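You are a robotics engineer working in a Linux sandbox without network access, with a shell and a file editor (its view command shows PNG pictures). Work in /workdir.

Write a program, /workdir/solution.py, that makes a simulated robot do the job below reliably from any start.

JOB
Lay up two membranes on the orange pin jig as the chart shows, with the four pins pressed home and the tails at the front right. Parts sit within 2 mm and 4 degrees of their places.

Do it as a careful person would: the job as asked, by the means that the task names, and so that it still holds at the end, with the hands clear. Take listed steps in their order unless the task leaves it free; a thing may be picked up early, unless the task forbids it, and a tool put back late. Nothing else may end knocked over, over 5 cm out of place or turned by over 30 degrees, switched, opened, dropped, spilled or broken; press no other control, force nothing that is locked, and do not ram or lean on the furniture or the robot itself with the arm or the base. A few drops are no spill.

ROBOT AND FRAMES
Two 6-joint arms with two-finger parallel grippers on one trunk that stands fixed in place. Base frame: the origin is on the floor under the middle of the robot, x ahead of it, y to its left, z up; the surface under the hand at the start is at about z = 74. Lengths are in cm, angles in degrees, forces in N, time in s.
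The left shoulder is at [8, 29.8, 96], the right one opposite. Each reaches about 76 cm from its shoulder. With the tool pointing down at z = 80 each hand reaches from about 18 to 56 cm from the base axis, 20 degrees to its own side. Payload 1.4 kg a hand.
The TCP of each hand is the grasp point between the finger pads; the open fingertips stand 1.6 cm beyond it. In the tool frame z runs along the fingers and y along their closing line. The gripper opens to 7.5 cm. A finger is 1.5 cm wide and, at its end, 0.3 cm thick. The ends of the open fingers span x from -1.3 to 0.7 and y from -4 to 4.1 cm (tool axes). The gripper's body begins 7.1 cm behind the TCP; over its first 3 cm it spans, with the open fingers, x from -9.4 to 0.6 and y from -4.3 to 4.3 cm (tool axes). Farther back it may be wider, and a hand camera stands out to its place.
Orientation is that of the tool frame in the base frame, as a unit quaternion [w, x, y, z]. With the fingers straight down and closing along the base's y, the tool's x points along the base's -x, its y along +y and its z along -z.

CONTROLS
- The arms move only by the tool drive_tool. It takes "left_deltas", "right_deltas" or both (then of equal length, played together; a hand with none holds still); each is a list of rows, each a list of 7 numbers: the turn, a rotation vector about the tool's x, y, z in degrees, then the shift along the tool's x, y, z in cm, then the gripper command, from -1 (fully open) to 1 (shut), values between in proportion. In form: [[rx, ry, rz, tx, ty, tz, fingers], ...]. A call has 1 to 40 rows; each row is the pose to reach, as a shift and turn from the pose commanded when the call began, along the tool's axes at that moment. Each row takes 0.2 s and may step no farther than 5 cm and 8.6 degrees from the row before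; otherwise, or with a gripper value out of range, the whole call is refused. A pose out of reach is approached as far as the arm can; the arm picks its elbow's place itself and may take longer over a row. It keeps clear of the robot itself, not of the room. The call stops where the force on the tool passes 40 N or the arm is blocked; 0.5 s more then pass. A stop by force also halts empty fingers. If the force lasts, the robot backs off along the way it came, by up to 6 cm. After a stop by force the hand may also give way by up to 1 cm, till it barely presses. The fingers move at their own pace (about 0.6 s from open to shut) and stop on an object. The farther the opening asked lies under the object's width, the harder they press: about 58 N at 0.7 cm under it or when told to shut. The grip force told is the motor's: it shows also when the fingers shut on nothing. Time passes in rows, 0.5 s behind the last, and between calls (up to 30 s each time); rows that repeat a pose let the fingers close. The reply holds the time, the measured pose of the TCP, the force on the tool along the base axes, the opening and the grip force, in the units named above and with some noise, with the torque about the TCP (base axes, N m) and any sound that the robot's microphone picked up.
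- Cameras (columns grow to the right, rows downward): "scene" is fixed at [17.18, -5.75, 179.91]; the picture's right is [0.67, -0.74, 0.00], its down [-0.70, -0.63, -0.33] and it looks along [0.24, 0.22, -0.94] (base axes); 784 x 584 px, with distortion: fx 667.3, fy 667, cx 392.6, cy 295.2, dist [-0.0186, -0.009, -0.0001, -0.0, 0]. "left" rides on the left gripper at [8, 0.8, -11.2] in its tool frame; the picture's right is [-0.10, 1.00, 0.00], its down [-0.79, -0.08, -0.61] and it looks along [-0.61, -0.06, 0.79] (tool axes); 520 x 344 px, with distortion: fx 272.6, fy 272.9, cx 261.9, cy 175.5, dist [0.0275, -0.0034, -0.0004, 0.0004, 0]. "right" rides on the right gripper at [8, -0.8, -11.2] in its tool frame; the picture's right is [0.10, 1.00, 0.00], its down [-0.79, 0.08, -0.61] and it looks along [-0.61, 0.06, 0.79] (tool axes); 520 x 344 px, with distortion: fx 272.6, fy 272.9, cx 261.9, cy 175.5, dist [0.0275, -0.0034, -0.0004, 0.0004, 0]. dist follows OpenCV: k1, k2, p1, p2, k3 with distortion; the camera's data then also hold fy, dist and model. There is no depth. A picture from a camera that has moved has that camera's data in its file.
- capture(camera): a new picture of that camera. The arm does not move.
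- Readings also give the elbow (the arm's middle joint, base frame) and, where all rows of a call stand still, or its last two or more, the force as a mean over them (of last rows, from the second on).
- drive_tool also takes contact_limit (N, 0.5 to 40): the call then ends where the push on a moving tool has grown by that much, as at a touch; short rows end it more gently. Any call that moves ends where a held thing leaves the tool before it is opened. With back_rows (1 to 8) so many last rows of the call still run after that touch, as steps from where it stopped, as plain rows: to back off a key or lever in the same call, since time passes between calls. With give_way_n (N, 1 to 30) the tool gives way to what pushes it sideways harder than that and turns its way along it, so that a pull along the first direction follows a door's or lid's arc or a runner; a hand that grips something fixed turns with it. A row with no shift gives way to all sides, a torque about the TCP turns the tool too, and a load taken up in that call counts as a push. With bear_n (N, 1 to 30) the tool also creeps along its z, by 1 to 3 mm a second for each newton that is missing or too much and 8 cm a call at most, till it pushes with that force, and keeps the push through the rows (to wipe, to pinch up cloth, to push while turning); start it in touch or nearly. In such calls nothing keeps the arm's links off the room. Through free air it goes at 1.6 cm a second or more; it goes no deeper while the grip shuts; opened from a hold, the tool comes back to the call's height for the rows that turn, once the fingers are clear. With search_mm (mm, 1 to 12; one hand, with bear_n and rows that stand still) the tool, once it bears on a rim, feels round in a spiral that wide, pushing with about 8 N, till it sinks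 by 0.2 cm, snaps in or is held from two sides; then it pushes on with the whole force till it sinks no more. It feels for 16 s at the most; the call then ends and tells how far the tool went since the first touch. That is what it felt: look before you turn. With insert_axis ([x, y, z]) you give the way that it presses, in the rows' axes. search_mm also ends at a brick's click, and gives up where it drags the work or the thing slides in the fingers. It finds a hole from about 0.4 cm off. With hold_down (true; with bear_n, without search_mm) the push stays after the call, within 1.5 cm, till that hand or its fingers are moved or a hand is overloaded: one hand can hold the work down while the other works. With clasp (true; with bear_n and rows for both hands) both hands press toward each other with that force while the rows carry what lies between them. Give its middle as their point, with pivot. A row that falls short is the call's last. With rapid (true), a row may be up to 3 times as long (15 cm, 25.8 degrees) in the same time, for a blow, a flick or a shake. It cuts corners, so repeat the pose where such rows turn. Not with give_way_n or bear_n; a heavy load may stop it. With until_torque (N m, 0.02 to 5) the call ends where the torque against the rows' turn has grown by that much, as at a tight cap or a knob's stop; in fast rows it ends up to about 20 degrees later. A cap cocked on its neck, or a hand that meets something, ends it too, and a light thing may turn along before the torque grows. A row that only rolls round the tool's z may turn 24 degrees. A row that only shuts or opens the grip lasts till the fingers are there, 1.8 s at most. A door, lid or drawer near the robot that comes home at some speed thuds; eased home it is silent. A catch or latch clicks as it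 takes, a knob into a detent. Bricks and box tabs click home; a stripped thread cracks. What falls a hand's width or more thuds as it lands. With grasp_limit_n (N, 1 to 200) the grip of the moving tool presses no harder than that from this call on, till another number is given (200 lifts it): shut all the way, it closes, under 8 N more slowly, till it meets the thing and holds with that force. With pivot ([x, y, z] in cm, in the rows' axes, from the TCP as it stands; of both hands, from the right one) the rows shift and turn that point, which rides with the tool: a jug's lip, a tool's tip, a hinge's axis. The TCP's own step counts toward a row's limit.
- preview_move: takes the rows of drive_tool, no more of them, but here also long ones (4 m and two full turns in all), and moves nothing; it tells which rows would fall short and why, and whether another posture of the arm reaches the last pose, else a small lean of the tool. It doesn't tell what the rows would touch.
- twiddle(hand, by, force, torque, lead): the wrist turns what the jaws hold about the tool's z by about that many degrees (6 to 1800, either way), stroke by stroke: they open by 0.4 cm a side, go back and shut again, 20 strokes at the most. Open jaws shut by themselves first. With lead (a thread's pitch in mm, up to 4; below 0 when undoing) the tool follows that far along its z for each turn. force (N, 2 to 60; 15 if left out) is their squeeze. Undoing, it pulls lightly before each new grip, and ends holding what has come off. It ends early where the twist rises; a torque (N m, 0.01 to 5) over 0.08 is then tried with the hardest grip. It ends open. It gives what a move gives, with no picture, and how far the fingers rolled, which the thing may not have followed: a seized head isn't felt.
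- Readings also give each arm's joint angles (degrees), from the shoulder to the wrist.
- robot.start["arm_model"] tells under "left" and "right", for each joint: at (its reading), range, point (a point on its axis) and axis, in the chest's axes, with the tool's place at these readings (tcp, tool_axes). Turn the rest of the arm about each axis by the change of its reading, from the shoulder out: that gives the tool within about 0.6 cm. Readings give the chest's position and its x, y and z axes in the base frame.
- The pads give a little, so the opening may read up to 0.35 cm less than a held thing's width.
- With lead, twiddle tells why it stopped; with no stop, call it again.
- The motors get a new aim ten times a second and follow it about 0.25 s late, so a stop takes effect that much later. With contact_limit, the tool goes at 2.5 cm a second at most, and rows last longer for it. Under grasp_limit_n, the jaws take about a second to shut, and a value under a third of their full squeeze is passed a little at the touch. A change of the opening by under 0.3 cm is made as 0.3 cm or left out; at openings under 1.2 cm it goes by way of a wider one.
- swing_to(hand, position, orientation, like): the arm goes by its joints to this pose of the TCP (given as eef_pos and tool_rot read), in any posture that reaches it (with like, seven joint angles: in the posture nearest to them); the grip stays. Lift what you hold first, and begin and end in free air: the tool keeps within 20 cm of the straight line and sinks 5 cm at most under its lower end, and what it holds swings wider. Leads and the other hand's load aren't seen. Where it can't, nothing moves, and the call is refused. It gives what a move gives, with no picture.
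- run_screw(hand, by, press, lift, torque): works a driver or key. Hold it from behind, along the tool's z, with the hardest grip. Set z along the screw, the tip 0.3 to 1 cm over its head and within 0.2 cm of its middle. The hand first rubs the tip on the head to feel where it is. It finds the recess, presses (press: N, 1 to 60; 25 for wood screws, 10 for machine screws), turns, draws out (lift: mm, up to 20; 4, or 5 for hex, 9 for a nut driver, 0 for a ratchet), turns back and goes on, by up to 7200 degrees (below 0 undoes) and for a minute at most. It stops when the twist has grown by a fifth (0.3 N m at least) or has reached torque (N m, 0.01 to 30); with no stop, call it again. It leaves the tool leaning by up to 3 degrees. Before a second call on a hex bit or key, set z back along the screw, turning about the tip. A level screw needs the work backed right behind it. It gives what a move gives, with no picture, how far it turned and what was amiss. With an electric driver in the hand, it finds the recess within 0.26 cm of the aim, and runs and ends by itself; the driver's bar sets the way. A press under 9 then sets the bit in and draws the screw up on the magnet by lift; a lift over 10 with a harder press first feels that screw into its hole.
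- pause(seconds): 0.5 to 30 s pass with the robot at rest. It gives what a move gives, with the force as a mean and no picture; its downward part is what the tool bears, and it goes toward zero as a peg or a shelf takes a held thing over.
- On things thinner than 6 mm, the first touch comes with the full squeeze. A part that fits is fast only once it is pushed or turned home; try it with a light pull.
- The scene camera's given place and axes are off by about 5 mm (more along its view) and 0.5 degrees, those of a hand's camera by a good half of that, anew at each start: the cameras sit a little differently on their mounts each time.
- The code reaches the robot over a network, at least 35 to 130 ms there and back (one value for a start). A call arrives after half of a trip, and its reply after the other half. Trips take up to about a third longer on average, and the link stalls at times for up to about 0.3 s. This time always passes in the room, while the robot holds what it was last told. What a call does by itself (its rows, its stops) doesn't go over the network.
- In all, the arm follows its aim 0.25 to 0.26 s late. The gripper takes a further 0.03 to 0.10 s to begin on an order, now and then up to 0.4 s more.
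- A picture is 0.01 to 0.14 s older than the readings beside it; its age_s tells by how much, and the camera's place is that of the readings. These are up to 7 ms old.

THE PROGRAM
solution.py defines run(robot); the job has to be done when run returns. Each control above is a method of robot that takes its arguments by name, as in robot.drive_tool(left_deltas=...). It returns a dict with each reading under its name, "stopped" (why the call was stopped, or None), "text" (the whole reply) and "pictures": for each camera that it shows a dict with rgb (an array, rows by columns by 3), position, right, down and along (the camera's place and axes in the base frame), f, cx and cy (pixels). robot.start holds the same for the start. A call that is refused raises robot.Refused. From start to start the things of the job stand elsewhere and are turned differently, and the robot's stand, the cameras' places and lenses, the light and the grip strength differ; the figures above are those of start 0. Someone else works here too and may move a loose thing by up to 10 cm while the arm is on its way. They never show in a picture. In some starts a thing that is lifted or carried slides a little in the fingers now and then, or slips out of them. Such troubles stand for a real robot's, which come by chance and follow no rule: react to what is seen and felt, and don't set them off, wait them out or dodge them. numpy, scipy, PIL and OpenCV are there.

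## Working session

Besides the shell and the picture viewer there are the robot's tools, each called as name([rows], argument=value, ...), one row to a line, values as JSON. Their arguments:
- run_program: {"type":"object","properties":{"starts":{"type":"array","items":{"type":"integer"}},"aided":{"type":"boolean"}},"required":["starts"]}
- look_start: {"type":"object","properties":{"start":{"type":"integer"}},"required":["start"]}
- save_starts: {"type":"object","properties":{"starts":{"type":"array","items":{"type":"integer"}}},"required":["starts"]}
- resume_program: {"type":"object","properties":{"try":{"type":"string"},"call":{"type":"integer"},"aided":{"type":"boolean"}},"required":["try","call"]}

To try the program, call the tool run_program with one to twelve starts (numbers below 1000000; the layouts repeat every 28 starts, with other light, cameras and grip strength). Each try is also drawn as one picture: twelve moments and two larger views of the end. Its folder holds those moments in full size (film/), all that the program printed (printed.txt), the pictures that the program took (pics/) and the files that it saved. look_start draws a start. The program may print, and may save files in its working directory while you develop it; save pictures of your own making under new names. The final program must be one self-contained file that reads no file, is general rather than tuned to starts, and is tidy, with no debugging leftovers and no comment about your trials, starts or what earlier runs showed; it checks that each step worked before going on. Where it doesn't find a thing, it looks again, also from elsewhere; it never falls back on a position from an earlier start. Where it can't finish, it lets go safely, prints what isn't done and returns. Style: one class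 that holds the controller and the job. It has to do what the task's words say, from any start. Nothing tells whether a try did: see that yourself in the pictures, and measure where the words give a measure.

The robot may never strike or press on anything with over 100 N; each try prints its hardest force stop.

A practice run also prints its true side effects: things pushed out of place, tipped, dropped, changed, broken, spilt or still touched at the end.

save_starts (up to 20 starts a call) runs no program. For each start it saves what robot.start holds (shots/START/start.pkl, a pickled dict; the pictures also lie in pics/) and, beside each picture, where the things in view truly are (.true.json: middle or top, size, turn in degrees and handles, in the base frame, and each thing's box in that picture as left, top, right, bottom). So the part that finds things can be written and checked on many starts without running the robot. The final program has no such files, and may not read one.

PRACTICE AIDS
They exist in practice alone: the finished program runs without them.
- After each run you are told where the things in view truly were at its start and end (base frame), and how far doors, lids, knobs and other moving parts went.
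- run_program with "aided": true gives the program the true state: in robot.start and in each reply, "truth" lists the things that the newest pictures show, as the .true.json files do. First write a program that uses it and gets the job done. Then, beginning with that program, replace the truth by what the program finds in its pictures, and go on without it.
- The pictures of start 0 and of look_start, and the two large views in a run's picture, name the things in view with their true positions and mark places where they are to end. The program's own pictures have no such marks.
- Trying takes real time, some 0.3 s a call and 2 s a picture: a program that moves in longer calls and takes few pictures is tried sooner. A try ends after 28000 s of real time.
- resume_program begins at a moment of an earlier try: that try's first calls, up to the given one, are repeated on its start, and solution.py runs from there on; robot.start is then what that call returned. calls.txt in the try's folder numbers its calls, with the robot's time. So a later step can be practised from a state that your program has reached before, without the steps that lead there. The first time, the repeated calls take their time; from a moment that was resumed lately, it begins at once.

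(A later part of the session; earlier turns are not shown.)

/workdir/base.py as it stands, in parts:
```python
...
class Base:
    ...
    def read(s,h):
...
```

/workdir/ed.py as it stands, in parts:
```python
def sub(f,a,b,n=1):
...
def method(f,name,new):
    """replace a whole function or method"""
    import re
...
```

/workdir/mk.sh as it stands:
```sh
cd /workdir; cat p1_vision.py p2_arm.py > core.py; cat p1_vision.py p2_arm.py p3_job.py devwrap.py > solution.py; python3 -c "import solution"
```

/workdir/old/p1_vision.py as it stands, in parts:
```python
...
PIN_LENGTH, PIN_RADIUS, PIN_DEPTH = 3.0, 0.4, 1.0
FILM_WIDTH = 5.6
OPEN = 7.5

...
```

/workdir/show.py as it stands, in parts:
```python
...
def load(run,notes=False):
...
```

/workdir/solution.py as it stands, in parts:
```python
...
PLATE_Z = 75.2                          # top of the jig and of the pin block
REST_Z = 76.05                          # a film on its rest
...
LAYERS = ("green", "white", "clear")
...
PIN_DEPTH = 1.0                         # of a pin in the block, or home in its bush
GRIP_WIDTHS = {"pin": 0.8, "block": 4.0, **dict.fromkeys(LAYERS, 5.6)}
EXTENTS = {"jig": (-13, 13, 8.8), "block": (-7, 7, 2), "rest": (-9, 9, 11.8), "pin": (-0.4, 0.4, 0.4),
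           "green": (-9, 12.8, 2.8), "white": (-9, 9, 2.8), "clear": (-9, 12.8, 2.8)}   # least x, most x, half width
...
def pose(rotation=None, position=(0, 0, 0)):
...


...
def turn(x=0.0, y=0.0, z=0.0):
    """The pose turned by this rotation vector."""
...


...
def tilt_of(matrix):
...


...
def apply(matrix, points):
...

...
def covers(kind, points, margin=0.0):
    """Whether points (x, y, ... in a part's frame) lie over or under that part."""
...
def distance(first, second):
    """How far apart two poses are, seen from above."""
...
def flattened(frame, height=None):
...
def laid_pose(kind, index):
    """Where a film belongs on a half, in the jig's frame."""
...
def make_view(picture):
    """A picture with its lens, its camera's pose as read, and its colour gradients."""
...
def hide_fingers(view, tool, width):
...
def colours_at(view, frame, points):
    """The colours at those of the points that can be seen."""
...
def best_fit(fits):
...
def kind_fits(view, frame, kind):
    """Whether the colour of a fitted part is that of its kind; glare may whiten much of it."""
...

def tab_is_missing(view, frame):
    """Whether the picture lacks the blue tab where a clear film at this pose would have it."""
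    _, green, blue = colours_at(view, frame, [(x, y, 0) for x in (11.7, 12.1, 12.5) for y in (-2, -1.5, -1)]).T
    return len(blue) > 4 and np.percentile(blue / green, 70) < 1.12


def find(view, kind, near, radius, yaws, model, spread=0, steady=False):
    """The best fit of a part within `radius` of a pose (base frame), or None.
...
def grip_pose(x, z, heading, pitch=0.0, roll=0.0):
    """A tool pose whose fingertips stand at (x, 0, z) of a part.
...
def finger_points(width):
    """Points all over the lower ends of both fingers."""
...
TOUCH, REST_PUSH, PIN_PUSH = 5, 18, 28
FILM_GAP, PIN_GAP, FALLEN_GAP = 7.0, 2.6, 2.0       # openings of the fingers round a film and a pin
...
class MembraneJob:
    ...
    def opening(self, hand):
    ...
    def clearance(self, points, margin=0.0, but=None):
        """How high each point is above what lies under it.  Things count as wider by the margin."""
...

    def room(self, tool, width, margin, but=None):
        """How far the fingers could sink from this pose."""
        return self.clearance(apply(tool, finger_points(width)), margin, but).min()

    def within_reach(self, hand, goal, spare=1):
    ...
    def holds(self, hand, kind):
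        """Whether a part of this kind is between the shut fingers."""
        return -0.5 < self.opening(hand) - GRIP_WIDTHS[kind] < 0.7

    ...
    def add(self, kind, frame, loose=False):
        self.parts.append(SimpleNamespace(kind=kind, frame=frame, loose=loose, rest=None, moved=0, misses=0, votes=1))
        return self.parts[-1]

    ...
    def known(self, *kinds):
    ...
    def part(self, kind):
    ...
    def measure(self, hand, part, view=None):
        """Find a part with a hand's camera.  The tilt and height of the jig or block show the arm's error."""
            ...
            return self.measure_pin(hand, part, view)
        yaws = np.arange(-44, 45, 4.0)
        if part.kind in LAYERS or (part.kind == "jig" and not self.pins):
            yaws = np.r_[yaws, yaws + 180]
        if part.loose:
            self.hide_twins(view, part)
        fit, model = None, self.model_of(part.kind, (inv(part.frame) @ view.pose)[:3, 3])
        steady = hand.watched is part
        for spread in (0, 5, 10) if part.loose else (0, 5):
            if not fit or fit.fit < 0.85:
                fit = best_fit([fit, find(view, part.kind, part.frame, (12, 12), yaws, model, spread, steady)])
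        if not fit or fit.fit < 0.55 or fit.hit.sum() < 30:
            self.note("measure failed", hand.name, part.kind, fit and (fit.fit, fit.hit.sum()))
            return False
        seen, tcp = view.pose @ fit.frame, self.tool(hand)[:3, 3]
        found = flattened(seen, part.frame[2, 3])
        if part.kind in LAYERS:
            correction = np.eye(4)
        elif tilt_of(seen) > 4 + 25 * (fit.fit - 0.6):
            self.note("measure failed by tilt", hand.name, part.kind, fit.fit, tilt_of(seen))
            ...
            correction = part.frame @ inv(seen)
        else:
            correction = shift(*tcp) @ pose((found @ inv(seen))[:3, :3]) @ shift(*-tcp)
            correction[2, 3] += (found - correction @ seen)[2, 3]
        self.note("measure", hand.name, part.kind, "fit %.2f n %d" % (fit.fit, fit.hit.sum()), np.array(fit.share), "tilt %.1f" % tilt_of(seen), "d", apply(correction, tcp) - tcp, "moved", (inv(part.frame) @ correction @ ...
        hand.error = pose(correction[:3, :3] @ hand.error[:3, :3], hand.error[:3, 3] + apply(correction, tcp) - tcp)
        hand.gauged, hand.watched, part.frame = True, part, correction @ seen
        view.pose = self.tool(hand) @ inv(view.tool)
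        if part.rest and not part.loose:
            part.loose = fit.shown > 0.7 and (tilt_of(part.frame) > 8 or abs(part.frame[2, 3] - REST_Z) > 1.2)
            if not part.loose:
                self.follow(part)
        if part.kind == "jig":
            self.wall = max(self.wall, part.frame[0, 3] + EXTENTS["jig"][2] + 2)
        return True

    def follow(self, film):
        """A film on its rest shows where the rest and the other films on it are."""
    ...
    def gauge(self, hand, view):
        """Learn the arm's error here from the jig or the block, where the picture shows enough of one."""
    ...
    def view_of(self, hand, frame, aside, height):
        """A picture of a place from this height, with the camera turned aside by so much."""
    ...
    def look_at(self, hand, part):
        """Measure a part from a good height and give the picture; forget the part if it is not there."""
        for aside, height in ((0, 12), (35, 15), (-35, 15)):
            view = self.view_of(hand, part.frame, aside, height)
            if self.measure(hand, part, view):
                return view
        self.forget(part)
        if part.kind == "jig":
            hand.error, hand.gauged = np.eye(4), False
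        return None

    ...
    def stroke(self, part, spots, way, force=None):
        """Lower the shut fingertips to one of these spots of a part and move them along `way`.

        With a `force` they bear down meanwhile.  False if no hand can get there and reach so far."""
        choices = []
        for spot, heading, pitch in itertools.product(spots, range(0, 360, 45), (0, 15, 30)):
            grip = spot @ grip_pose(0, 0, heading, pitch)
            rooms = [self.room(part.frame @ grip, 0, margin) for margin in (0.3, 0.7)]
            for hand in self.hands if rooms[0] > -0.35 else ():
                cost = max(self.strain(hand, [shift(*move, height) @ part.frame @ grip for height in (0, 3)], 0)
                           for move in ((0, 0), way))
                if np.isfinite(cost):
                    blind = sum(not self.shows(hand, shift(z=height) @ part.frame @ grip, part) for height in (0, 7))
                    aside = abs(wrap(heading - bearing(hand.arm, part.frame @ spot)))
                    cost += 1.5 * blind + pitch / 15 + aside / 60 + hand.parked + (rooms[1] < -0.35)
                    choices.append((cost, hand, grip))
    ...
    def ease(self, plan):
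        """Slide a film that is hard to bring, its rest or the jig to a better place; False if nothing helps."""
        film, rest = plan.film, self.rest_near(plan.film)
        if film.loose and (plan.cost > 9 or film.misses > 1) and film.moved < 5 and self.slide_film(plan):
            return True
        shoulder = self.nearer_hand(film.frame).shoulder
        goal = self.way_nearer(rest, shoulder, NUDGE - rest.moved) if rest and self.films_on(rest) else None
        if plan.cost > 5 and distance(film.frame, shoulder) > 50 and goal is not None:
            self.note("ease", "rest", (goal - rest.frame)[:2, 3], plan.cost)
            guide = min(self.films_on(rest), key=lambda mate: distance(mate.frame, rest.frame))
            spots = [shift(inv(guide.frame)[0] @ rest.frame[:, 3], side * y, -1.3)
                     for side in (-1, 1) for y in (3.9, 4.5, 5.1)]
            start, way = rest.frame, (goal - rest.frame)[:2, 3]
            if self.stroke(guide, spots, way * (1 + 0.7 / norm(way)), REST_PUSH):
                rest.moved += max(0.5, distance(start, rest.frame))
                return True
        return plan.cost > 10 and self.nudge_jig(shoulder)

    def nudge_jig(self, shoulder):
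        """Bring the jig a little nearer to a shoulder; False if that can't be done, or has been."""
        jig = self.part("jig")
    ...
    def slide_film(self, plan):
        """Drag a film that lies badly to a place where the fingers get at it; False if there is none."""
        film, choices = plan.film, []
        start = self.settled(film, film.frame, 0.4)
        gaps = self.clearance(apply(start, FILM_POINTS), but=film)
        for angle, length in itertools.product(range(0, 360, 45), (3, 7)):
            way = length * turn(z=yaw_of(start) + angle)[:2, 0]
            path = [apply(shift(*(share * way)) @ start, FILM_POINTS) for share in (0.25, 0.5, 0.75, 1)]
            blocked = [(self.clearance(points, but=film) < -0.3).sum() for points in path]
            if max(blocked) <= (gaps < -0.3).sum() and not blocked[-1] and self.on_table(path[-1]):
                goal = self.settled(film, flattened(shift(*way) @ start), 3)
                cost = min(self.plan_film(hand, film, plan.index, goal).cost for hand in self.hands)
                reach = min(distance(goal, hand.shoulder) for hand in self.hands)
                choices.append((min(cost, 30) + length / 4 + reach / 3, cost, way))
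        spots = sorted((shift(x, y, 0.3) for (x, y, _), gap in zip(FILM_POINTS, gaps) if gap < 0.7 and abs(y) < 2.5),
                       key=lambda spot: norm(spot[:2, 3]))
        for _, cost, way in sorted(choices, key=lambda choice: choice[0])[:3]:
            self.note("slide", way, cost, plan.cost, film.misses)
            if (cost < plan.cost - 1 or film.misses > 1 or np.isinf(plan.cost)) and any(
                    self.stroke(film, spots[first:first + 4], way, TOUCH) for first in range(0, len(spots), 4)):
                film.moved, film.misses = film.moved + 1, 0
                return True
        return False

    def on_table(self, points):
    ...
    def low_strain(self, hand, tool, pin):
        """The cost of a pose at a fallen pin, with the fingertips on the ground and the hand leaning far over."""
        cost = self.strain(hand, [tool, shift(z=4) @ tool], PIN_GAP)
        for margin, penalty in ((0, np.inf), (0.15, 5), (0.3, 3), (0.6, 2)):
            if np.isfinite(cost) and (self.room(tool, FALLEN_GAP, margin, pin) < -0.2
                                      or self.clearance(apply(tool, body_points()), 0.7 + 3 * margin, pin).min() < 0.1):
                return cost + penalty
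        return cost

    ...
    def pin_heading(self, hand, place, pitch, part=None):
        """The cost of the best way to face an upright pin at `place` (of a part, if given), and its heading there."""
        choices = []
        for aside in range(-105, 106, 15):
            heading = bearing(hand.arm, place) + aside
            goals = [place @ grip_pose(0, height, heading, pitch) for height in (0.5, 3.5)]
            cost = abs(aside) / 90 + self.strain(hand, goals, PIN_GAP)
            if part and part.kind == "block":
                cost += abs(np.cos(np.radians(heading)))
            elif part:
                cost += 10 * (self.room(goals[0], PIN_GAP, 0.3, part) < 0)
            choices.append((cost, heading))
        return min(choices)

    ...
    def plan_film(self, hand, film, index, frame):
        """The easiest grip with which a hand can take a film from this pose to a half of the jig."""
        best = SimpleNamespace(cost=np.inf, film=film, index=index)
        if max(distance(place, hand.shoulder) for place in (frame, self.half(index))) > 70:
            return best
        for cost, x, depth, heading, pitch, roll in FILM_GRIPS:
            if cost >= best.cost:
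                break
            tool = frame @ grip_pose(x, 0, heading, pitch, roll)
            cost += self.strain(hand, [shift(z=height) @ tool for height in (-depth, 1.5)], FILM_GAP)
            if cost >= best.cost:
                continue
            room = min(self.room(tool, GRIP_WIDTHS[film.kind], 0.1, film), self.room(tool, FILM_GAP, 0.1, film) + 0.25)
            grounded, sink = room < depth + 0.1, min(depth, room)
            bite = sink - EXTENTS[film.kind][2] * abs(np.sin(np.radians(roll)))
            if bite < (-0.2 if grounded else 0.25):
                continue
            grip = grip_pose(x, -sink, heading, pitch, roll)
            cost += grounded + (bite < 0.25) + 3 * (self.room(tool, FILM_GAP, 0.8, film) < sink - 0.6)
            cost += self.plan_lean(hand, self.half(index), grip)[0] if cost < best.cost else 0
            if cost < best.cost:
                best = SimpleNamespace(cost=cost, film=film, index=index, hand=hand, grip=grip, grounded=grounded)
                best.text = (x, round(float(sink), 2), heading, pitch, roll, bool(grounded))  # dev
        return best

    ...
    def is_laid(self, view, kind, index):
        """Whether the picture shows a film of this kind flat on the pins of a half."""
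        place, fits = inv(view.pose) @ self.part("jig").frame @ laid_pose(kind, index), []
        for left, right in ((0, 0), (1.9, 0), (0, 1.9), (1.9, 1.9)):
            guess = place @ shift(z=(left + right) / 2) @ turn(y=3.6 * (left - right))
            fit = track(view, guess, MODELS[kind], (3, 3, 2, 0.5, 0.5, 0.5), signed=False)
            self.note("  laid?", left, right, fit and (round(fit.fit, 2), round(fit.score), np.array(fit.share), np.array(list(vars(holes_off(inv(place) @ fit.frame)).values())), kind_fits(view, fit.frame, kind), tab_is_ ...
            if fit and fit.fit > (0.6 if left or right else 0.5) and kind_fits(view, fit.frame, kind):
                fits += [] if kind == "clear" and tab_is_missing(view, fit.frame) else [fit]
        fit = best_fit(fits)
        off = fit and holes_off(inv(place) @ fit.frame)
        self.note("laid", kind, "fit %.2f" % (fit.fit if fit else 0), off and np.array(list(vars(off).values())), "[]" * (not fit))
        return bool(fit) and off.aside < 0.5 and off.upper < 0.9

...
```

```bash
cd /workdir && python3 show.py 41_27 2 1.3 304 345 41_8:167 41_8:187
```

```text
(no output)
```

View /workdir/pics/a.png

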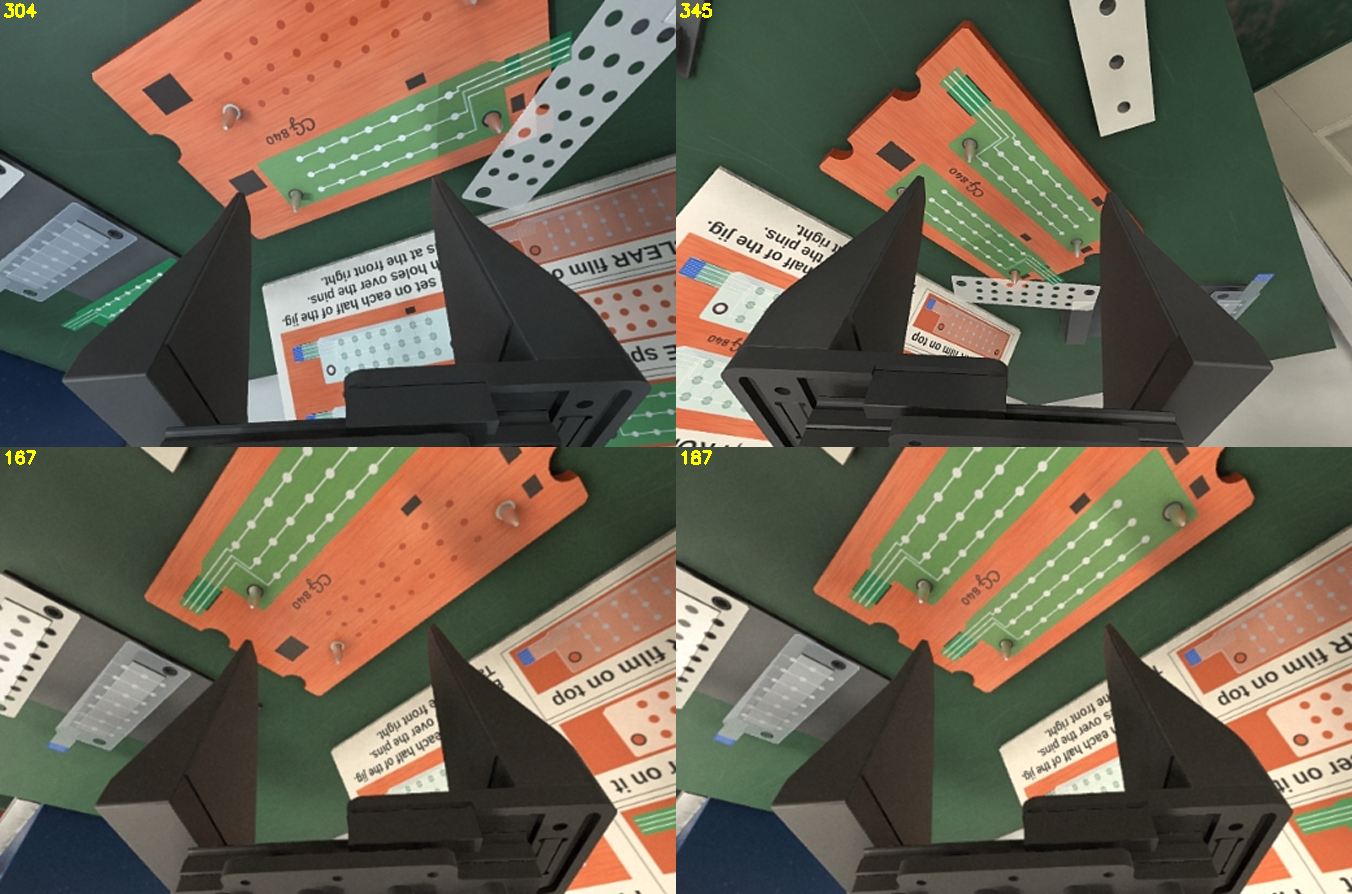

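```bash
cd /workdir && cat > e60.py <<'EOF'
from ed import *
method(V,'tab_is_missing','''def tail_is_missing(view, frame, kind):
    """Whether the picture lacks the green tail, or the blue tab, that a film of this kind has at this pose."""
    along = (11.7, 12.1, 12.5) if kind == "clear" else (9.5, 10.5, 11.5)
    red, green, blue = colours_at(view, frame, [(x, y, 0) for x in along for y in (-2.2, -1.8, -1.3, -0.8)]).T
    return kind != "white" and len(blue) > 6 and np.percentile((blue / green if kind == "clear" else green / red), 70) < 1.12
''')
sub(J,'''kind_fits(view, fit.frame, kind), tab_is_missing(view, fit.frame)))''','''kind_fits(view, fit.frame, kind), tail_is_missing(view, fit.frame, kind)))''')
sub(J,'''fits += [] if kind == "clear" and tab_is_missing(view, fit.frame) else [fit]''','''fits += [] if tail_is_missing(view, fit.frame, kind) else [fit]''')
# per finger room
sub(J,'''    def room(self, tool, width, margin, but=None):
        """How far the fingers could sink from this pose."""
        return self.clearance(apply(tool, finger_points(width)), margin, but).min()
''','''    def room(self, tool, width, margin, but=None):
        """How far each of the two fingers could sink from this pose."""
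        return self.clearance(apply(tool, finger_points(width)), margin, but).reshape(-1, 2).min(0)
''')
sub(J,'rooms = [self.room(part.frame @ grip, 0, margin) for margin in (0.3, 0.7)]','rooms = [self.room(part.frame @ grip, 0, margin).min() for margin in (0.3, 0.7)]')
sub(J,'(self.room(tool, FALLEN_GAP, margin, pin) < -0.2','(self.room(tool, FALLEN_GAP, margin, pin).min() < -0.2')
sub(J,'cost += 10 * (self.room(goals[0], PIN_GAP, 0.3, part) < 0)','cost += 10 * (self.room(goals[0], PIN_GAP, 0.3, part).min() < 0)')
sub(J,'''            room = min(self.room(tool, GRIP_WIDTHS[film.kind], 0.1, film), self.room(tool, FILM_GAP, 0.1, film) + 0.25)
            grounded, sink = room < depth + 0.1, min(depth, room)
            bite = sink - EXTENTS[film.kind][2] * abs(np.sin(np.radians(roll)))
            if bite < (-0.2 if grounded else 0.25):
                continue
            grip = grip_pose(x, -sink, heading, pitch, roll)
            cost += grounded + (bite < 0.25) + 3 * (self.room(tool, FILM_GAP, 0.8, film) < sink - 0.6)
''','''            rooms = np.minimum(self.room(tool, FILM_WIDTH, 0.1, film), self.room(tool, FILM_GAP, 0.1, film) + 0.25)
            grounded, sink = rooms.min() < depth + 0.1, min(depth, *rooms)
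            grip = grip_pose(x, -sink, heading, pitch, roll)
            bites = -apply(grip, [(0, side * FILM_WIDTH / 2, 1.6) for side in (-1, 1)])[:, 2]
            if bites.min() < (-0.2 if grounded else 0.25):
                continue
            hovering = np.minimum(0.3 - bites, rooms - sink - 0.15).max()   # neither under the edge nor on the ground
            cost += grounded + (bites.min() < 0.25) + 20 * np.clip(hovering, 0, 0.3)
            cost += 3 * (self.room(tool, FILM_GAP, 0.8, film).min() < sink - 0.6)
''')
sub(V,'''GRIP_WIDTHS = {"pin": 0.8, "block": 4.0, **dict.fromkeys(LAYERS, 5.6)}''','''FILM_WIDTH = 5.6
GRIP_WIDTHS = {"pin": 0.8, "block": 4.0, **dict.fromkeys(LAYERS, FILM_WIDTH)}''')
sub(J,'''        for spread in (0, 5, 10) if part.loose else (0, 5):
            if not fit or fit.fit < 0.85:
                fit = best_fit([fit, find(view, part.kind, part.frame, (12, 12), yaws, model, spread, steady)])
''','''        guesses = [(part.frame, 0), (part.frame, 5)]
        if part.loose:
            guesses += [(part.frame, 10)] + [(flattened(part.frame, PLATE_Z + 1) @ turn(x=lean), 9) for lean in (23, -23)]
        for near, spread in guesses:
            if not fit or fit.fit < (0.85 if near is part.frame else 0.7):
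                fit = best_fit([fit, find(view, part.kind, near, (12, 12), yaws, model, spread, steady)])
''')
sub(J,'''        if part.rest and not part.loose:
            part.loose = fit.shown > 0.7 and (tilt_of(part.frame) > 8 or abs(part.frame[2, 3] - REST_Z) > 1.2)
            if not part.loose:
                self.follow(part)
''','''        if part.rest:
            tilt, off = tilt_of(part.frame), distance(part.frame, part.rest.frame @ part.rib)
            fallen = fit.shown > 0.7 and (tilt > 12 or abs(part.frame[2, 3] - REST_Z) > 1.2 + 0.35 * tilt)
            part.loose = fallen or (part.loose and off > 1.8)
            if not part.loose:
                self.follow(part)
''')
sub(J,'''            view = self.view_of(hand, part.frame, aside, height)
            if self.measure(hand, part, view):
''','''            view = self.view_of(hand, part.frame, aside, height)
            if part.loose:
                self.gauge(hand, view)
            if self.measure(hand, part, view):
''')
sub(J,'''rest=None, moved=0, misses=0, votes=1))''','''rest=None, moved=0, lag=0.7, misses=0, votes=1))''')
sub(J,'''            start, way = rest.frame, (goal - rest.frame)[:2, 3]
            if self.stroke(guide, spots, way * (1 + 0.7 / norm(way)), REST_PUSH):
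                rest.moved += max(0.5, distance(start, rest.frame))
                return True
''','''            start, way = rest.frame, (goal - rest.frame)[:2, 3]
            way *= 1 + rest.lag / norm(way)         # the fingertips trail the hand, whose wrist is soft
            if self.stroke(guide, spots, way, REST_PUSH):
                gain = distance(start, rest.frame)
                rest.moved += max(0.5, gain)
                rest.lag = np.clip(norm(way) - gain - 0.4, 0.7, 2.3) if gain > 0.3 else rest.lag
                return True
''')
sub(J,'''            if max(blocked) <= (gaps < -0.3).sum() and not blocked[-1] and self.on_table(path[-1]):
''','''            buried = any(covers(other.kind, apply(inv(other.frame), path[-1]).T, 0.5).any()
                         for other in self.known(*LAYERS) if other is not film)
            if max(blocked) <= (gaps < -0.3).sum() and not (blocked[-1] or buried) and self.on_table(path[-1]):
''')
sub(J,'return -0.5 < self.opening(hand) - GRIP_WIDTHS[kind] < 0.7','return -0.5 < self.opening(hand) - GRIP_WIDTHS[kind] < 0.5')
EOF
python3 e60.py && sh mk.sh && cat > t37.py <<'EOF'
from solution import *
from show import load
import sys,glob,re
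# tail colours at laid checks
for f in sys.argv[1:]:
    L,N=load(f,True); out=open(glob.glob('/workdir/runs/%03d_start%s'%(int(f.split('_')[0]),f.split('_')[1]))[0]+'/out.txt').read().split('\n')
    ev=[l.split() for l in out if re.match(r'\d+ laid ',l)]
    notes=[m for m in N if m[1]=='laid']
    for w,m in zip(ev,notes):
        kind=w[2]
        if kind=='white': continue
        i=m[0]; r=L[i][2]; h=list(r['pictures'])[0]; hi=h=='right'
        v=make_view(r['pictures'][h]); w_,x,y,z=r[h+'_tool_rot']; read=pose(Rotation.from_quat([x,y,z,w_]).as_matrix(),r[h+'_eef_pos']); E=m[2][hi][0]
        tool=pose(E[:3,:3]@read[:3,:3],read[:3,3]+E[:3,3]); v.pose=tool@inv(m[5][hi]); hide_fingers(v,m[5][hi],r[h+'_width'])
        J=[fr for k,fr in m[3] if k=='jig'][0]; res=[]
        for index in (0,1):
            fr=inv(v.pose)@J@laid_pose(kind,index)
            along = (11.7, 12.1, 12.5) if kind == "clear" else (9.5, 10.5, 11.5)
            R,G,B=colours_at(v,fr,[(x, y, 0) for x in along for y in (-2.2, -1.8, -1.3, -0.8)]).T
            res.append('%d:%.2f'%(len(R),np.percentile(B/G if kind=='clear' else G/R,70) if len(R) else 0))
        print(f,i,kind,w[4],m[4],res)
EOF
python3 t37.py 41_27 41_8 41_10 41_15 41_3; grep -h " holds\|empty" runs/041_*/out.txt | head; python3 - <<'EOF'
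import sys; sys.path.insert(0,'/workdir')
from show import load
import numpy as np
for f in ('41_8','41_10','41_15','41_27'):
    L,N=load(f,True); w=[]
    for m in N:
        if m[1]=='load':
            r=L[m[0]][2]; h=list(r['pictures'])[0]; w.append(r[h+'_width'])
    print(f,min(w),max(w))
EOF
```

```text
267 empty grip 0.62Traceback (most recent call last):
  File "/workdir/t37.py", line 13, in <module>
    v=make_view(r['pictures'][h]); w_,x,y,z=r[h+'_tool_rot']; read=pose(Rotation.from_quat([x,y,z,w_]).as_matrix(),r[h+'_eef_pos']); E=m[2][hi][0]
                                            ~^^^^^^^^^^^^^^^
KeyError: 'left_tool_rot'
Traceback (most recent call last):
  File "<stdin>", line 8, in <module>
KeyError: 'right_width'
```

```bash
cd /workdir && sed -i 's/v=make_view(r\[.pictures.\]\[h\]); w_/v=make_view(r["pictures"][h]); r=[x[2] for x in L[:i] if x[0]=="drive_tool"][-1]; w_/' t37.py && python3 t37.py 41_27 41_8 41_10 41_15 41_3; python3 - <<'EOF'
import sys; sys.path.insert(0,'/workdir')
from show import load
import numpy as np
for f in ('41_8','41_10','41_15','41_27'):
    L,N=load(f,True); w=[]
    for m in N:
        if m[1]=='load':
            r=L[m[0]][2]; h=list(r['pictures'])[0]; r=[x[2] for x in L[:m[0]] if x[0]=="drive_tool"][-1]; w.append(r[h+'_width'])
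    print(f,min(w),max(w))
EOF
```

```text
41_27 304 green 0.92 [0, 0] ['12:0.97', '10:0.99']
41_27 345 green 0.92 [0, 1] ['12:2.12', '12:0.89']
41_27 584 clear 0.84 [2, 2] ['12:0.72', '12:1.68']
41_27 631 clear 0.70 [2, 3] ['12:1.94', '7:1.65']
41_8 136 green 0.99 [0, 0] ['0:0.00', '11:0.86']
41_8 139 green 0.98 [0, 0] ['12:1.35', '12:0.89']
41_8 167 green 0.91 [0, 0] ['12:2.02', '12:0.89']
41_8 187 green 0.91 [1, 0] ['12:2.04', '12:1.50']
41_8 314 clear 0.70 [2, 2] ['0:0.00', '3:0.65']
41_8 356 clear 0.72 [3, 2] ['12:1.59', '12:1.41']
41_10 154 green 0.00 [0, 0] ['12:0.92', '12:0.96']
41_10 157 green 0.00 [0, 0] ['12:0.90', '12:0.98']
41_10 188 green 0.90 [0, 0] ['12:0.93', '12:1.59']
41_10 232 green 0.90 [0, 1] ['12:2.24', '9:1.57']
41_10 329 clear 0.69 [2, 2] ['12:0.74', '6:1.56']
41_10 348 clear 0.78 [2, 3] ['12:1.73', '12:1.66']
41_15 146 green 0.91 [0, 0] ['12:0.90', '12:1.53']
41_15 170 green 0.94 [0, 1] ['12:2.04', '12:1.92']
41_15 295 clear 0.76 [2, 2] ['12:1.70', '12:0.82']
41_15 314 clear 0.84 [3, 2] ['12:1.64', '6:1.55']
41_3 158 green 0.92 [0, 0] ['12:0.94', '12:1.76']
41_8 5.55 5.59
41_10 5.54 5.58
41_15 5.46 5.58
41_27 5.53 5.58
```

```bash
cd /workdir && python3 - <<'EOF'
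from ed import *
method(V,'tail_is_missing','''def tail_is_missing(view, frame, kind):
    """Whether the picture lacks the green tail, or the blue tab, that a film of this kind has at this pose."""
    along = (11.7, 12.1, 12.5) if kind == "clear" else (9.5, 10.5, 11.5)
    red, green, blue = colours_at(view, frame, [(x, y, 0) for x in along for y in (-2.2, -1.8, -1.3, -0.8)]).T
    tint = blue / green if kind == "clear" else green / red
    return kind != "white" and len(tint) > 6 and np.percentile(tint, 70) < 1.13
''')
EOF
sh mk.sh
```

```text
(no output)
```

run_program(starts=[21,2,25,15,12,27], aided=true)

```text
start 21: the program ran to its end; ended at 527 s after 419 calls; force stops 0; side effects: none; picture: runs/042_start21/film.png
truly, at the start (base frame, cm): pin jig middle [53.5, 19.0, 74.6], turned -90.0 degrees; clear keypad film middle [43.9, 47.8, 76.0], turned -73.0 degrees; green keypad film middle [52.6, 50.4, 76.0], turned -73.0 degrees; white spacer film middle [60.7, 54.8, 76.0], turned -73.0 degrees; white spacer film middle [48.7, -11.5, 76.0], turned -94.0 degrees; clear keypad film middle [57.5, -14.1, 76.0], turned -94.0 degrees; green keypad film middle [66.5, -14.8, 76.0], turned -94.0 degrees; register pin middle [38.1, 15.4, 75.7], turned -86.0 degrees; register pin middle [38.3, 12.0, 75.7], turned -86.0 degrees; register pin middle [38.5, 8.6, 75.7], turned -86.0 degrees; register pin middle [38.8, 5.2, 75.7], turned -86.0 degrees; pin block middle [38.4, 10.3, 74.6], turned -86.0 degrees; film rest middle [52.0, 52.2, 75.0], turned -73.0 degrees
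truly, at the end (base frame, cm): pin jig middle [51.1, 17.1, 74.6], turned -88.0 degrees; clear keypad film middle [55.3, 16.6, 75.4], turned -88.0 degrees; green keypad film middle [55.3, 16.6, 75.2], turned -88.0 degrees; white spacer film middle [46.8, 18.2, 75.3], turned -88.0 degrees; white spacer film middle [55.2, 18.5, 75.3], turned -88.0 degrees; clear keypad film middle [46.9, 16.3, 75.4], turned -88.0 degrees; green keypad film middle [46.9, 16.3, 75.2], turned -88.0 degrees; register pin middle [56.2, 26.4, 75.7], turned -92.0 degrees; register pin middle [56.9, 10.7, 75.7], turned -103.0 degrees; register pin middle [47.8, 26.1, 75.7], turned -81.0 degrees; register pin middle [48.5, 10.3, 75.7], turned -97.0 degrees; film rest middle [48.2, 50.1, 75.0], turned -74.0 degrees; pin block middle [38.3, 10.9, 74.6], turned -86.0 degrees

start 2: the program ran to its end; ended at 1015 s after 705 calls; force stops 0; side effects: none; picture: runs/042_start2/film.png
truly, at the start (base frame, cm): pin jig middle [52.9, 2.2, 74.6], turned 103.0 degrees; clear keypad film middle [37.5, 29.6, 76.0], turned -83.0 degrees; green keypad film middle [46.4, 30.6, 76.0], turned -83.0 degrees; white spacer film middle [55.2, 33.6, 76.0], turned -83.0 degrees; white spacer film middle [33.4, -27.0, 76.0], turned -83.0 degrees; clear keypad film middle [42.6, -27.8, 76.0], turned -83.0 degrees; green keypad film middle [51.5, -26.7, 76.0], turned -83.0 degrees; register pin middle [32.2, 10.4, 75.7], turned -82.0 degrees; register pin middle [32.7, 7.1, 75.7], turned -82.0 degrees; register pin middle [33.2, 3.7, 75.7], turned -82.0 degrees; register pin middle [36.8, -9.1, 75.5], turned -173.0 degrees; pin block middle [32.9, 5.4, 74.6], turned -82.0 degrees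; film rest middle [42.3, -25.9, 75.0], turned -83.0 degrees; film rest middle [46.2, 32.5, 75.0], turned -83.0 degrees
truly, at the end (base frame, cm): pin jig middle [48.8, 2.7, 74.6], turned -83.0 degrees; clear keypad film middle [53.1, 2.5, 75.4], turned -84.0 degrees; green keypad film middle [53.0, 2.5, 75.2], turned -83.0 degrees; white spacer film middle [44.5, 3.4, 75.3], turned -83.0 degrees; white spacer film middle [52.8, 4.4, 75.3], turned -83.0 degrees; clear keypad film middle [44.7, 1.6, 75.4], turned -83.0 degrees; green keypad film middle [44.8, 1.6, 75.2], turned -83.0 degrees; register pin middle [44.9, 11.4, 75.7], turned 101.0 degrees; register pin middle [55.0, -3.3, 75.7], turned 60.0 degrees; register pin middle [53.2, 12.4, 75.7], turned 113.0 degrees; register pin middle [46.7, -4.3, 75.7], turned 28.0 degrees; door lever middle [8.9, 72.2, 102.1], turned to -0.0 degrees (shut 0.0, open 40.0); film rest middle [46.2, 32.5, 75.0], turned -83.0 degrees; film rest middle [42.3, -25.9, 75.0], turned -83.0 degrees
truly, parts that move: door lever turns from 0 (shut) to 40 (open) degrees: -0 at the start, -0 to -0 on the way, -0 at the end

start 25: the program ran to its end; ended at 1365 s after 836 calls; force stops 0; side effects: none; picture: runs/042_start25/film.png
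truly, at the start (base frame, cm): pin jig middle [47.1, 5.0, 74.6], turned 92.0 degrees; clear keypad film middle [34.7, 33.6, 76.0], turned -89.0 degrees; green keypad film middle [43.7, 33.7, 76.0], turned -89.0 degrees; white spacer film middle [52.7, 35.7, 76.0], turned -89.0 degrees; white spacer film middle [35.6, -22.4, 76.0], turned -82.0 degrees; clear keypad film middle [44.8, -23.0, 76.0], turned -82.0 degrees; green keypad film middle [53.7, -21.7, 76.0], turned -82.0 degrees; register pin middle [34.0, 9.5, 75.5], turned -38.0 degrees; register pin middle [33.2, 0.4, 75.7], turned -86.0 degrees; register pin middle [33.4, -3.0, 75.7], turned -86.0 degrees; register pin middle [33.7, -6.4, 75.7], turned -86.0 degrees; pin block middle [33.3, -1.3, 74.6], turned -86.0 degrees; film rest middle [44.6, -21.1, 75.0], turned -82.0 degrees; film rest middle [43.7, 35.6, 75.0], turned -89.0 degrees
truly, at the end (base frame, cm): pin jig middle [43.3, 4.0, 74.6], turned -129.0 degrees; clear keypad film middle [34.7, 33.6, 76.0], turned -89.0 degrees; green keypad film middle [46.0, 0.8, 75.2], turned -129.0 degrees; white spacer film middle [52.7, 35.7, 76.0], turned -89.0 degrees; white spacer film middle [35.6, -22.4, 76.0], turned -82.0 degrees; clear keypad film middle [44.8, -23.0, 76.0], turned -82.0 degrees; green keypad film middle [39.5, 6.1, 76.1], turned -129.0 degrees; register pin middle [36.8, 0.6, 75.9], turned 108.0 degrees; register pin middle [43.3, -4.7, 75.7], turned 31.0 degrees; register pin middle [46.7, 12.9, 75.8], turned 66.0 degrees; register pin middle [53.3, 7.6, 75.7], turned 75.0 degrees; film rest middle [43.7, 35.6, 75.0], turned -89.0 degrees; film rest middle [44.6, -21.1, 75.0], turned -82.0 degrees
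Not finished: a green film could not be laid

start 15: the program ran to its end; ended at 388 s after 309 calls; force stops 0; side effects: none; picture: runs/042_start15/film.png
truly, at the start (base frame, cm): pin jig middle [48.5, 4.0, 74.6], turned -90.0 degrees; clear keypad film middle [44.9, 32.7, 76.0], turned -85.0 degrees; green keypad film middle [53.9, 33.5, 76.0], turned -85.0 degrees; white spacer film middle [62.7, 36.1, 76.0], turned -85.0 degrees; white spacer film middle [39.5, -27.3, 76.0], turned -71.0 degrees; clear keypad film middle [48.7, -26.3, 76.0], turned -71.0 degrees; green keypad film middle [57.2, -23.4, 76.0], turned -71.0 degrees; register pin middle [33.3, 0.5, 75.7], turned -101.0 degrees; register pin middle [32.7, -2.8, 75.7], turned -101.0 degrees; register pin middle [32.0, -6.2, 75.7], turned -101.0 degrees; register pin middle [31.4, -9.5, 75.7], turned -101.0 degrees; pin block middle [32.4, -4.5, 74.6], turned -101.0 degrees; film rest middle [53.7, 35.4, 75.0], turned -85.0 degrees; film rest middle [48.1, -24.5, 75.0], turned -71.0 degrees
truly, at the end (base frame, cm): pin jig middle [48.5, 4.0, 74.6], turned -90.0 degrees; clear keypad film middle [52.7, 3.2, 75.4], turned -90.0 degrees; green keypad film middle [52.7, 3.2, 75.2], turned -90.0 degrees; white spacer film middle [52.7, 5.2, 75.3], turned -90.0 degrees; white spacer film middle [44.2, 5.2, 75.3], turned -90.0 degrees; clear keypad film middle [44.3, 3.2, 75.4], turned -90.0 degrees; green keypad film middle [44.3, 3.2, 75.2], turned -90.0 degrees; register pin middle [54.0, 13.1, 75.7], turned -98.0 degrees; register pin middle [54.0, -2.7, 75.7], turned -113.0 degrees; register pin middle [45.6, 13.1, 75.7], turned -113.0 degrees; register pin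 middle [45.6, -2.7, 75.7], turned -64.0 degrees; film rest middle [49.5, 34.2, 75.0], turned -86.0 degrees; film rest middle [48.1, -24.4, 75.0], turned -71.0 degrees

start 12: the program ran to its end; ended at 377 s after 290 calls; force stops 0; side effects: none; picture: runs/042_start12/film.png
truly, at the start (base frame, cm): pin jig middle [48.5, 4.0, 74.6], turned -90.0 degrees; clear keypad film middle [32.8, 30.9, 76.0], turned -91.0 degrees; green keypad film middle [41.8, 30.8, 76.0], turned -91.0 degrees; white spacer film middle [50.8, 32.6, 76.0], turned -91.0 degrees; white spacer film middle [34.7, -25.1, 76.0], turned -100.0 degrees; clear keypad film middle [43.3, -28.5, 76.0], turned -100.0 degrees; green keypad film middle [52.1, -30.1, 76.0], turned -100.0 degrees; register pin middle [31.5, 7.1, 75.7], turned -94.0 degrees; register pin middle [31.3, 3.7, 75.7], turned -94.0 degrees; register pin middle [31.1, 0.3, 75.7], turned -94.0 degrees; register pin middle [30.9, -3.1, 75.7], turned -94.0 degrees; film rest middle [43.6, -26.7, 75.0], turned -100.0 degrees; pin block middle [31.2, 2.0, 74.6], turned -94.0 degrees; film rest middle [41.8, 32.7, 75.0], turned -91.0 degrees; lay-up chart middle [71.3, 14.8, 87.3], turned -87.0 degrees
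truly, at the end (base frame, cm): pin jig middle [49.2, 3.5, 74.6], turned -90.0 degrees; clear keypad film middle [53.5, 2.8, 75.4], turned -90.0 degrees; green keypad film middle [53.4, 2.8, 75.2], turned -90.0 degrees; white spacer film middle [53.4, 4.7, 75.3], turned -90.0 degrees; white spacer film middle [45.1, 4.8, 75.3], turned -90.0 degrees; clear keypad film middle [45.0, 2.9, 75.4], turned -90.0 degrees; green keypad film middle [45.0, 2.8, 75.2], turned -90.0 degrees; register pin middle [54.8, 12.6, 75.7], turned -100.0 degrees; register pin middle [54.7, -3.2, 75.7], turned -81.0 degrees; register pin middle [46.4, 12.6, 75.7], turned -111.0 degrees; register pin middle [46.3, -3.2, 75.7], turned -64.0 degrees; film rest middle [41.8, 32.7, 75.0], turned -91.0 degrees; film rest middle [43.6, -26.7, 75.0], turned -100.0 degrees

start 27: the program ran to its end; ended at 412 s after 291 calls; force stops 0; side effects: none; picture: runs/042_start27/film.png
truly, at the start (base frame, cm): pin jig middle [48.5, 14.0, 74.6], turned -90.0 degrees; clear keypad film middle [38.8, 47.9, 76.0], turned -126.0 degrees; green keypad film middle [46.1, 42.5, 76.0], turned -126.0 degrees; white spacer film middle [54.4, 38.7, 76.0], turned -126.0 degrees; white spacer film middle [41.2, -18.4, 76.0], turned -81.0 degrees; clear keypad film middle [50.4, -18.9, 76.0], turned -81.0 degrees; green keypad film middle [59.3, -17.5, 76.0], turned -81.0 degrees; register pin middle [34.8, 12.1, 75.7], turned -107.0 degrees; register pin middle [33.8, 8.8, 75.7], turned -107.0 degrees; register pin middle [32.8, 5.6, 75.7], turned -107.0 degrees; register pin middle [31.8, 2.3, 75.7], turned -107.0 degrees; pin block middle [33.3, 7.2, 74.6], turned -107.0 degrees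; film rest middle [47.2, 44.1, 75.0], turned -126.0 degrees; film rest middle [50.1, -17.0, 75.0], turned -81.0 degrees; lay-up chart middle [74.2, 17.2, 87.3], turned -89.0 degrees
truly, at the end (base frame, cm): pin jig middle [48.5, 14.0, 74.6], turned -90.0 degrees; clear keypad film middle [52.7, 13.3, 75.4], turned -90.0 degrees; green keypad film middle [52.7, 13.2, 75.2], turned -90.0 degrees; white spacer film middle [52.8, 15.1, 75.3], turned -90.0 degrees; white spacer film middle [44.3, 15.2, 75.3], turned -90.0 degrees; clear keypad film middle [44.3, 13.3, 75.4], turned -90.0 degrees; green keypad film middle [44.3, 13.3, 75.2], turned -90.0 degrees; register pin middle [54.0, 23.0, 75.7], turned -91.0 degrees; register pin middle [54.0, 7.2, 75.7], turned -109.0 degrees; register pin middle [45.6, 23.1, 75.7], turned -88.0 degrees; register pin middle [45.6, 7.3, 75.7], turned -119.0 degrees; film rest middle [47.2, 44.1, 75.0], turned -126.0 degrees; door lever middle [8.9, 82.2, 102.1], turned to -0.0 degrees (shut 0.0, open 40.0); film rest middle [47.8, -17.6, 75.0], turned -81.0 degrees
truly, parts that move: door lever turns from 0 (shut) to 40 (open) degrees: -0 at the start, -0 to -0 on the way, -0 at the end
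```

```bash
cd /workdir; python3 chk.py 42; grep -E "haul|stroke|pull|block plan|film plan|slipped|laid |Not|failed" runs/042_start25/out.txt | cut -c1-130 | head -130
```

```text
042_start2 703 cpu 187 pecks 12 plans 10 25:empty 119:examine-pin 131:examine-pin 137:examine-fallen 146:examine-pin 157:examine-fallen 174:examine-pin 184:examine-pin 192:empty 203:empty 216:empty 227:empty 241:examine-pin
042_start12 288 cpu 63 pecks 7 plans 6 
042_start15 307 cpu 74 pecks 4 plans 6 197:ease-rest 209:ease-rest
042_start21 417 cpu 102 pecks 15 plans 6 177:ease-rest 192:ease-rest 203:ease-jig 312:ease-rest 323:ease-rest
042_start25 834 cpu 316 pecks 6 plans 13 46:empty 112:examine-pin 119:examine-pin 136:examine-pin 189:mf 270:mf 274:mf 289:mf 409:mf 413:mf Not finished: a green film could not be laid
042_start27 289 cpu 92 pecks 5 plans 6 144:ease-rest
167 block plan left [-0.41  0.    0.85] 1.9655410475911348
187 haul [-6.03 -0.36] 178
187 stroke jig left [10.7  -9.9   0.69] [-10.41   3.84] 3.8
189 measure failed left jig (np.float64(1.0), np.int64(29))
191 haul [-5.96 -0.18] 178
191 stroke jig left [10.7  -9.9   0.69] [-10.4    3.88] 3.8
200 pull [-3.92  0.09  0.  ] 16.3
200 haul [-2.07 -0.05] 162
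200 stroke jig left [ 10.7 -10.7   0.9] [-11.07   0.84] 1.0
211 pull [-4.   -0.95  0.  ] 16.6
211 haul [2.04 1.01] 145
211 stroke jig right [-10.7  10.7   0.9] [5.92 1.52] 1.0
222 pull [1.66 0.95 0.  ] 7.5
222 haul [ 0.65 -0.48] 138
222 stroke jig left [ 10.7 -10.7   0.9] [-10.43  -3.8 ] 1.2
233 pull [-3.18 -2.48  0.  ] 18.8
233 haul [3.74 2.49] 119
233 stroke jig left [ 0.  10.7  0.9] [4.63 3.98] 0.7
244 pull [1.84 2.71 0.  ] 6.2
244 haul [ 1.78 -0.26] 113
244 stroke jig right [-10.13  11.27   0.69] [7.91 7.79] 3.1
255 pull [1.42 3.5  0.  ] 16.3
255 haul [ 0.32 -4.09] 97
255 stroke jig left [ 10.7 -10.7   0.9] [-5.41 -9.69] 1.2
266 pull [-0.58 -3.78  0.  ] 17.9
266 haul [1.18 0.37] 79
266 stroke jig left [-10.13  10.13   0.69] [ 2.21 10.88] 3.6
270 measure failed left jig (np.float64(0.5), np.int64(22))
272 haul [1.17 0.61] 80
272 stroke jig left [-10.13  10.13   0.69] [ 2.3  10.86] 3.6
274 measure failed left jig (np.float64(0.5405405405405406), np.int64(20))
276 haul [1.14 0.63] 80
276 stroke jig left [ 10.7 -10.7   0.9] [-1.54 -7.96] 0.7
285 pull [ 0.13 -2.48  0.  ] 10.9
285 haul [1.02 2.97] 68
285 stroke jig left [-10.13  10.13   0.69] [ 0.14 11.1 ] 5.4
289 measure failed by tilt left jig 0.5737704918032787 13.97390305998387
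291 haul [1.15 3.26] 69
291 stroke jig right [ 0.  10.7  0.9] [-0.11  6.11] 2.1
301 pull [-0.69  3.11  0.  ] 3.7
301 haul [ 1.84 -0.25] 64
301 stroke jig right [ 10.7 -10.7   0.9] [ 0.56 -6.08] 0.2
312 pull [ 0.86 -1.75  0.  ] 7.9
312 haul [1.01 1.8 ] 57
312 stroke jig right [15.31  6.5   0.85] [3.97 1.11] 1.1
322 pull [0.59 0.33 0.  ] 1.9
322 haul [0.75 1.13] 55
322 stroke jig right [15.31  6.5   0.85] [2.95 1.05] 1.1
332 pull [0.19 0.23 0.  ] 1.2
332 haul [0.48 1.09] 54
332 stroke jig right [15.31  6.5   0.85] [2.93 1.1 ] 1.0
342 pull [0.29 0.34 0.  ] 1.5
342 haul [0.19 0.86] 52
342 stroke jig right [15.31  6.5   0.85] [2.9  1.17] 1.0
352 pull [ 0.23 -0.05  0.  ] 0.7
352 haul [0.   0.91] 52
352 stroke jig left [-14.9  -6.5   0.9] [-3.86 -1.44] 1.4
363 pull [-0.95 -0.87  0.  ] 3.7
363 haul [0.96 2.31] 48
363 stroke jig right [15.31  6.5   0.85] [3.76 1.67] 2.1
374 pull [0.54 0.17 0.  ] 1.9
374 haul [0.69 1.7 ] 46
374 stroke jig right [15.31  6.5   0.85] [3.71 1.79] 1.2
384 pull [0.73 0.84 0.  ] 2.9
384 haul [-0.04  0.91] 43
384 haul [5.83 0.91] 43
384 stroke jig right [15.31  6.5   0.85] [3.62 1.97] 1.2
394 pull [0.93 1.19 0.  ] 3.3
394 haul [ 5.03 -0.31] 40
394 stroke jig right [ 10.7 -10.7   0.9] [ 1.76 -2.59] 0.2
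405 pull [ 0.26 -0.29  0.  ] 1.5
405 haul [4.35 0.27] 39
405 stroke jig left [-10.13  10.13   0.69] [-5.39  9.7 ] 5.4
409 measure failed left jig (np.float64(0.5), np.int64(19))
411 haul [4.41 0.36] 39
411 stroke jig left [-10.13  10.13   0.69] [-5.29  9.76] 4.4
413 measure failed left jig (np.float64(0.4594594594594595), np.int64(17))
415 haul [4.4  0.37] 39
415 stroke jig left [ 10.7 -10.7   0.9] [ 1.37 -1.65] 0.2
424 pull [ 0.08 -0.16  0.  ] 0.5
424 haul [4.26 0.18] 38
424 block plan left [ 0.  -0.   0.9] 0.8732998267224092
444 film plan green left 1 (0, 0.85, 0, 0, 0, False) False 0.0
467 laid green fit 0.93 [ 0.06 -0.08 -0.07] 
467 film plan green right 0 (0, 0.85, 180, 20, 0, False) False 2.0
495 laid green fit 0.96 [0.08 0.05 1.  ] 
498 laid green fit 0.96 [0.06 0.11 1.11] 
501 film plan green left 0 (0, 0.58, 0, 0, 0, True) True 1.0
526 laid green fit 0.96 [0.07 0.09 1.1 ] 
529 laid green fit 0.95 [0.07 0.06 1.05] 
532 film plan green left 0 (0, 0.51, 0, 0, 0, True) True 1.0
556 laid green fit 0.97 [0.08 0.1  1.1 ] 
559 laid green fit 0.96 [0.05 0.08 1.14] 
562 film plan green left 0 (0, 0.49, 0, 0, 0, True) True 1.0
586 laid green fit 0.96 [0.07 0.05 1.12] 
589 laid green fit 0.96 [0.05 0.08 1.11] 
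592 film plan green left 0 (0, 0.46, 0, 0, 0, True) True 1.0
616 laid green fit 0.96 [0.07 0.06 1.12] 
619 laid green fit 0.95 [0.1  0.03 1.  ] 
622 film plan green left 0 (0, 0.52, 0, 0, 0, True) True 1.0
648 laid green fit 0.96 [0.11 0.04 1.15] 
651 laid green fit 0.94 [0.06 0.07 1.15] 
654 film plan green left 0 (0, 0.48, 0, 0, 0, True) True 1.0
678 laid green fit 0.95 [0.11 0.07 1.11] 
681 laid green fit 0.94 [0.07 0.07 1.12] 
684 film plan green left 0 (0, 0.51, 0, 0, 0, True) True 1.0
708 laid green fit 0.96 [0.07 0.09 1.13] 
711 laid green fit 0.94 [0.03 0.08 1.13] 
714 film plan green left 0 (0, 0.52, 0, 0, 0, True) True 1.0
738 laid green fit 0.96 [0.12 0.05 1.13] 
741 laid green fit 0.93 [0.07 0.08 1.13] 
744 film plan green left 0 (0, 0.5, 0, 0, 0, True) True 1.0
768 laid green fit 0.96 [0.12 0.07 1.13] 
771 laid green fit 0.94 [0.06 0.08 1.14] 
774 film plan green left 0 (0, 0.51, 0, 0, 0, True) True 1.0
798 laid green fit 0.96 [0.11 0.05 1.11] 
801 laid green fit 0.95 [0.03 0.06 1.1 ] 
804 film plan green left 0 (0, 0.47, 0, 0, 0, True) True 1.0
828 laid green fit 0.96 [0.1  0.04 1.12] 
831 laid green fit 0.93 [0.04 0.08 1.12] 
Not finished: a green film could not be laid
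```

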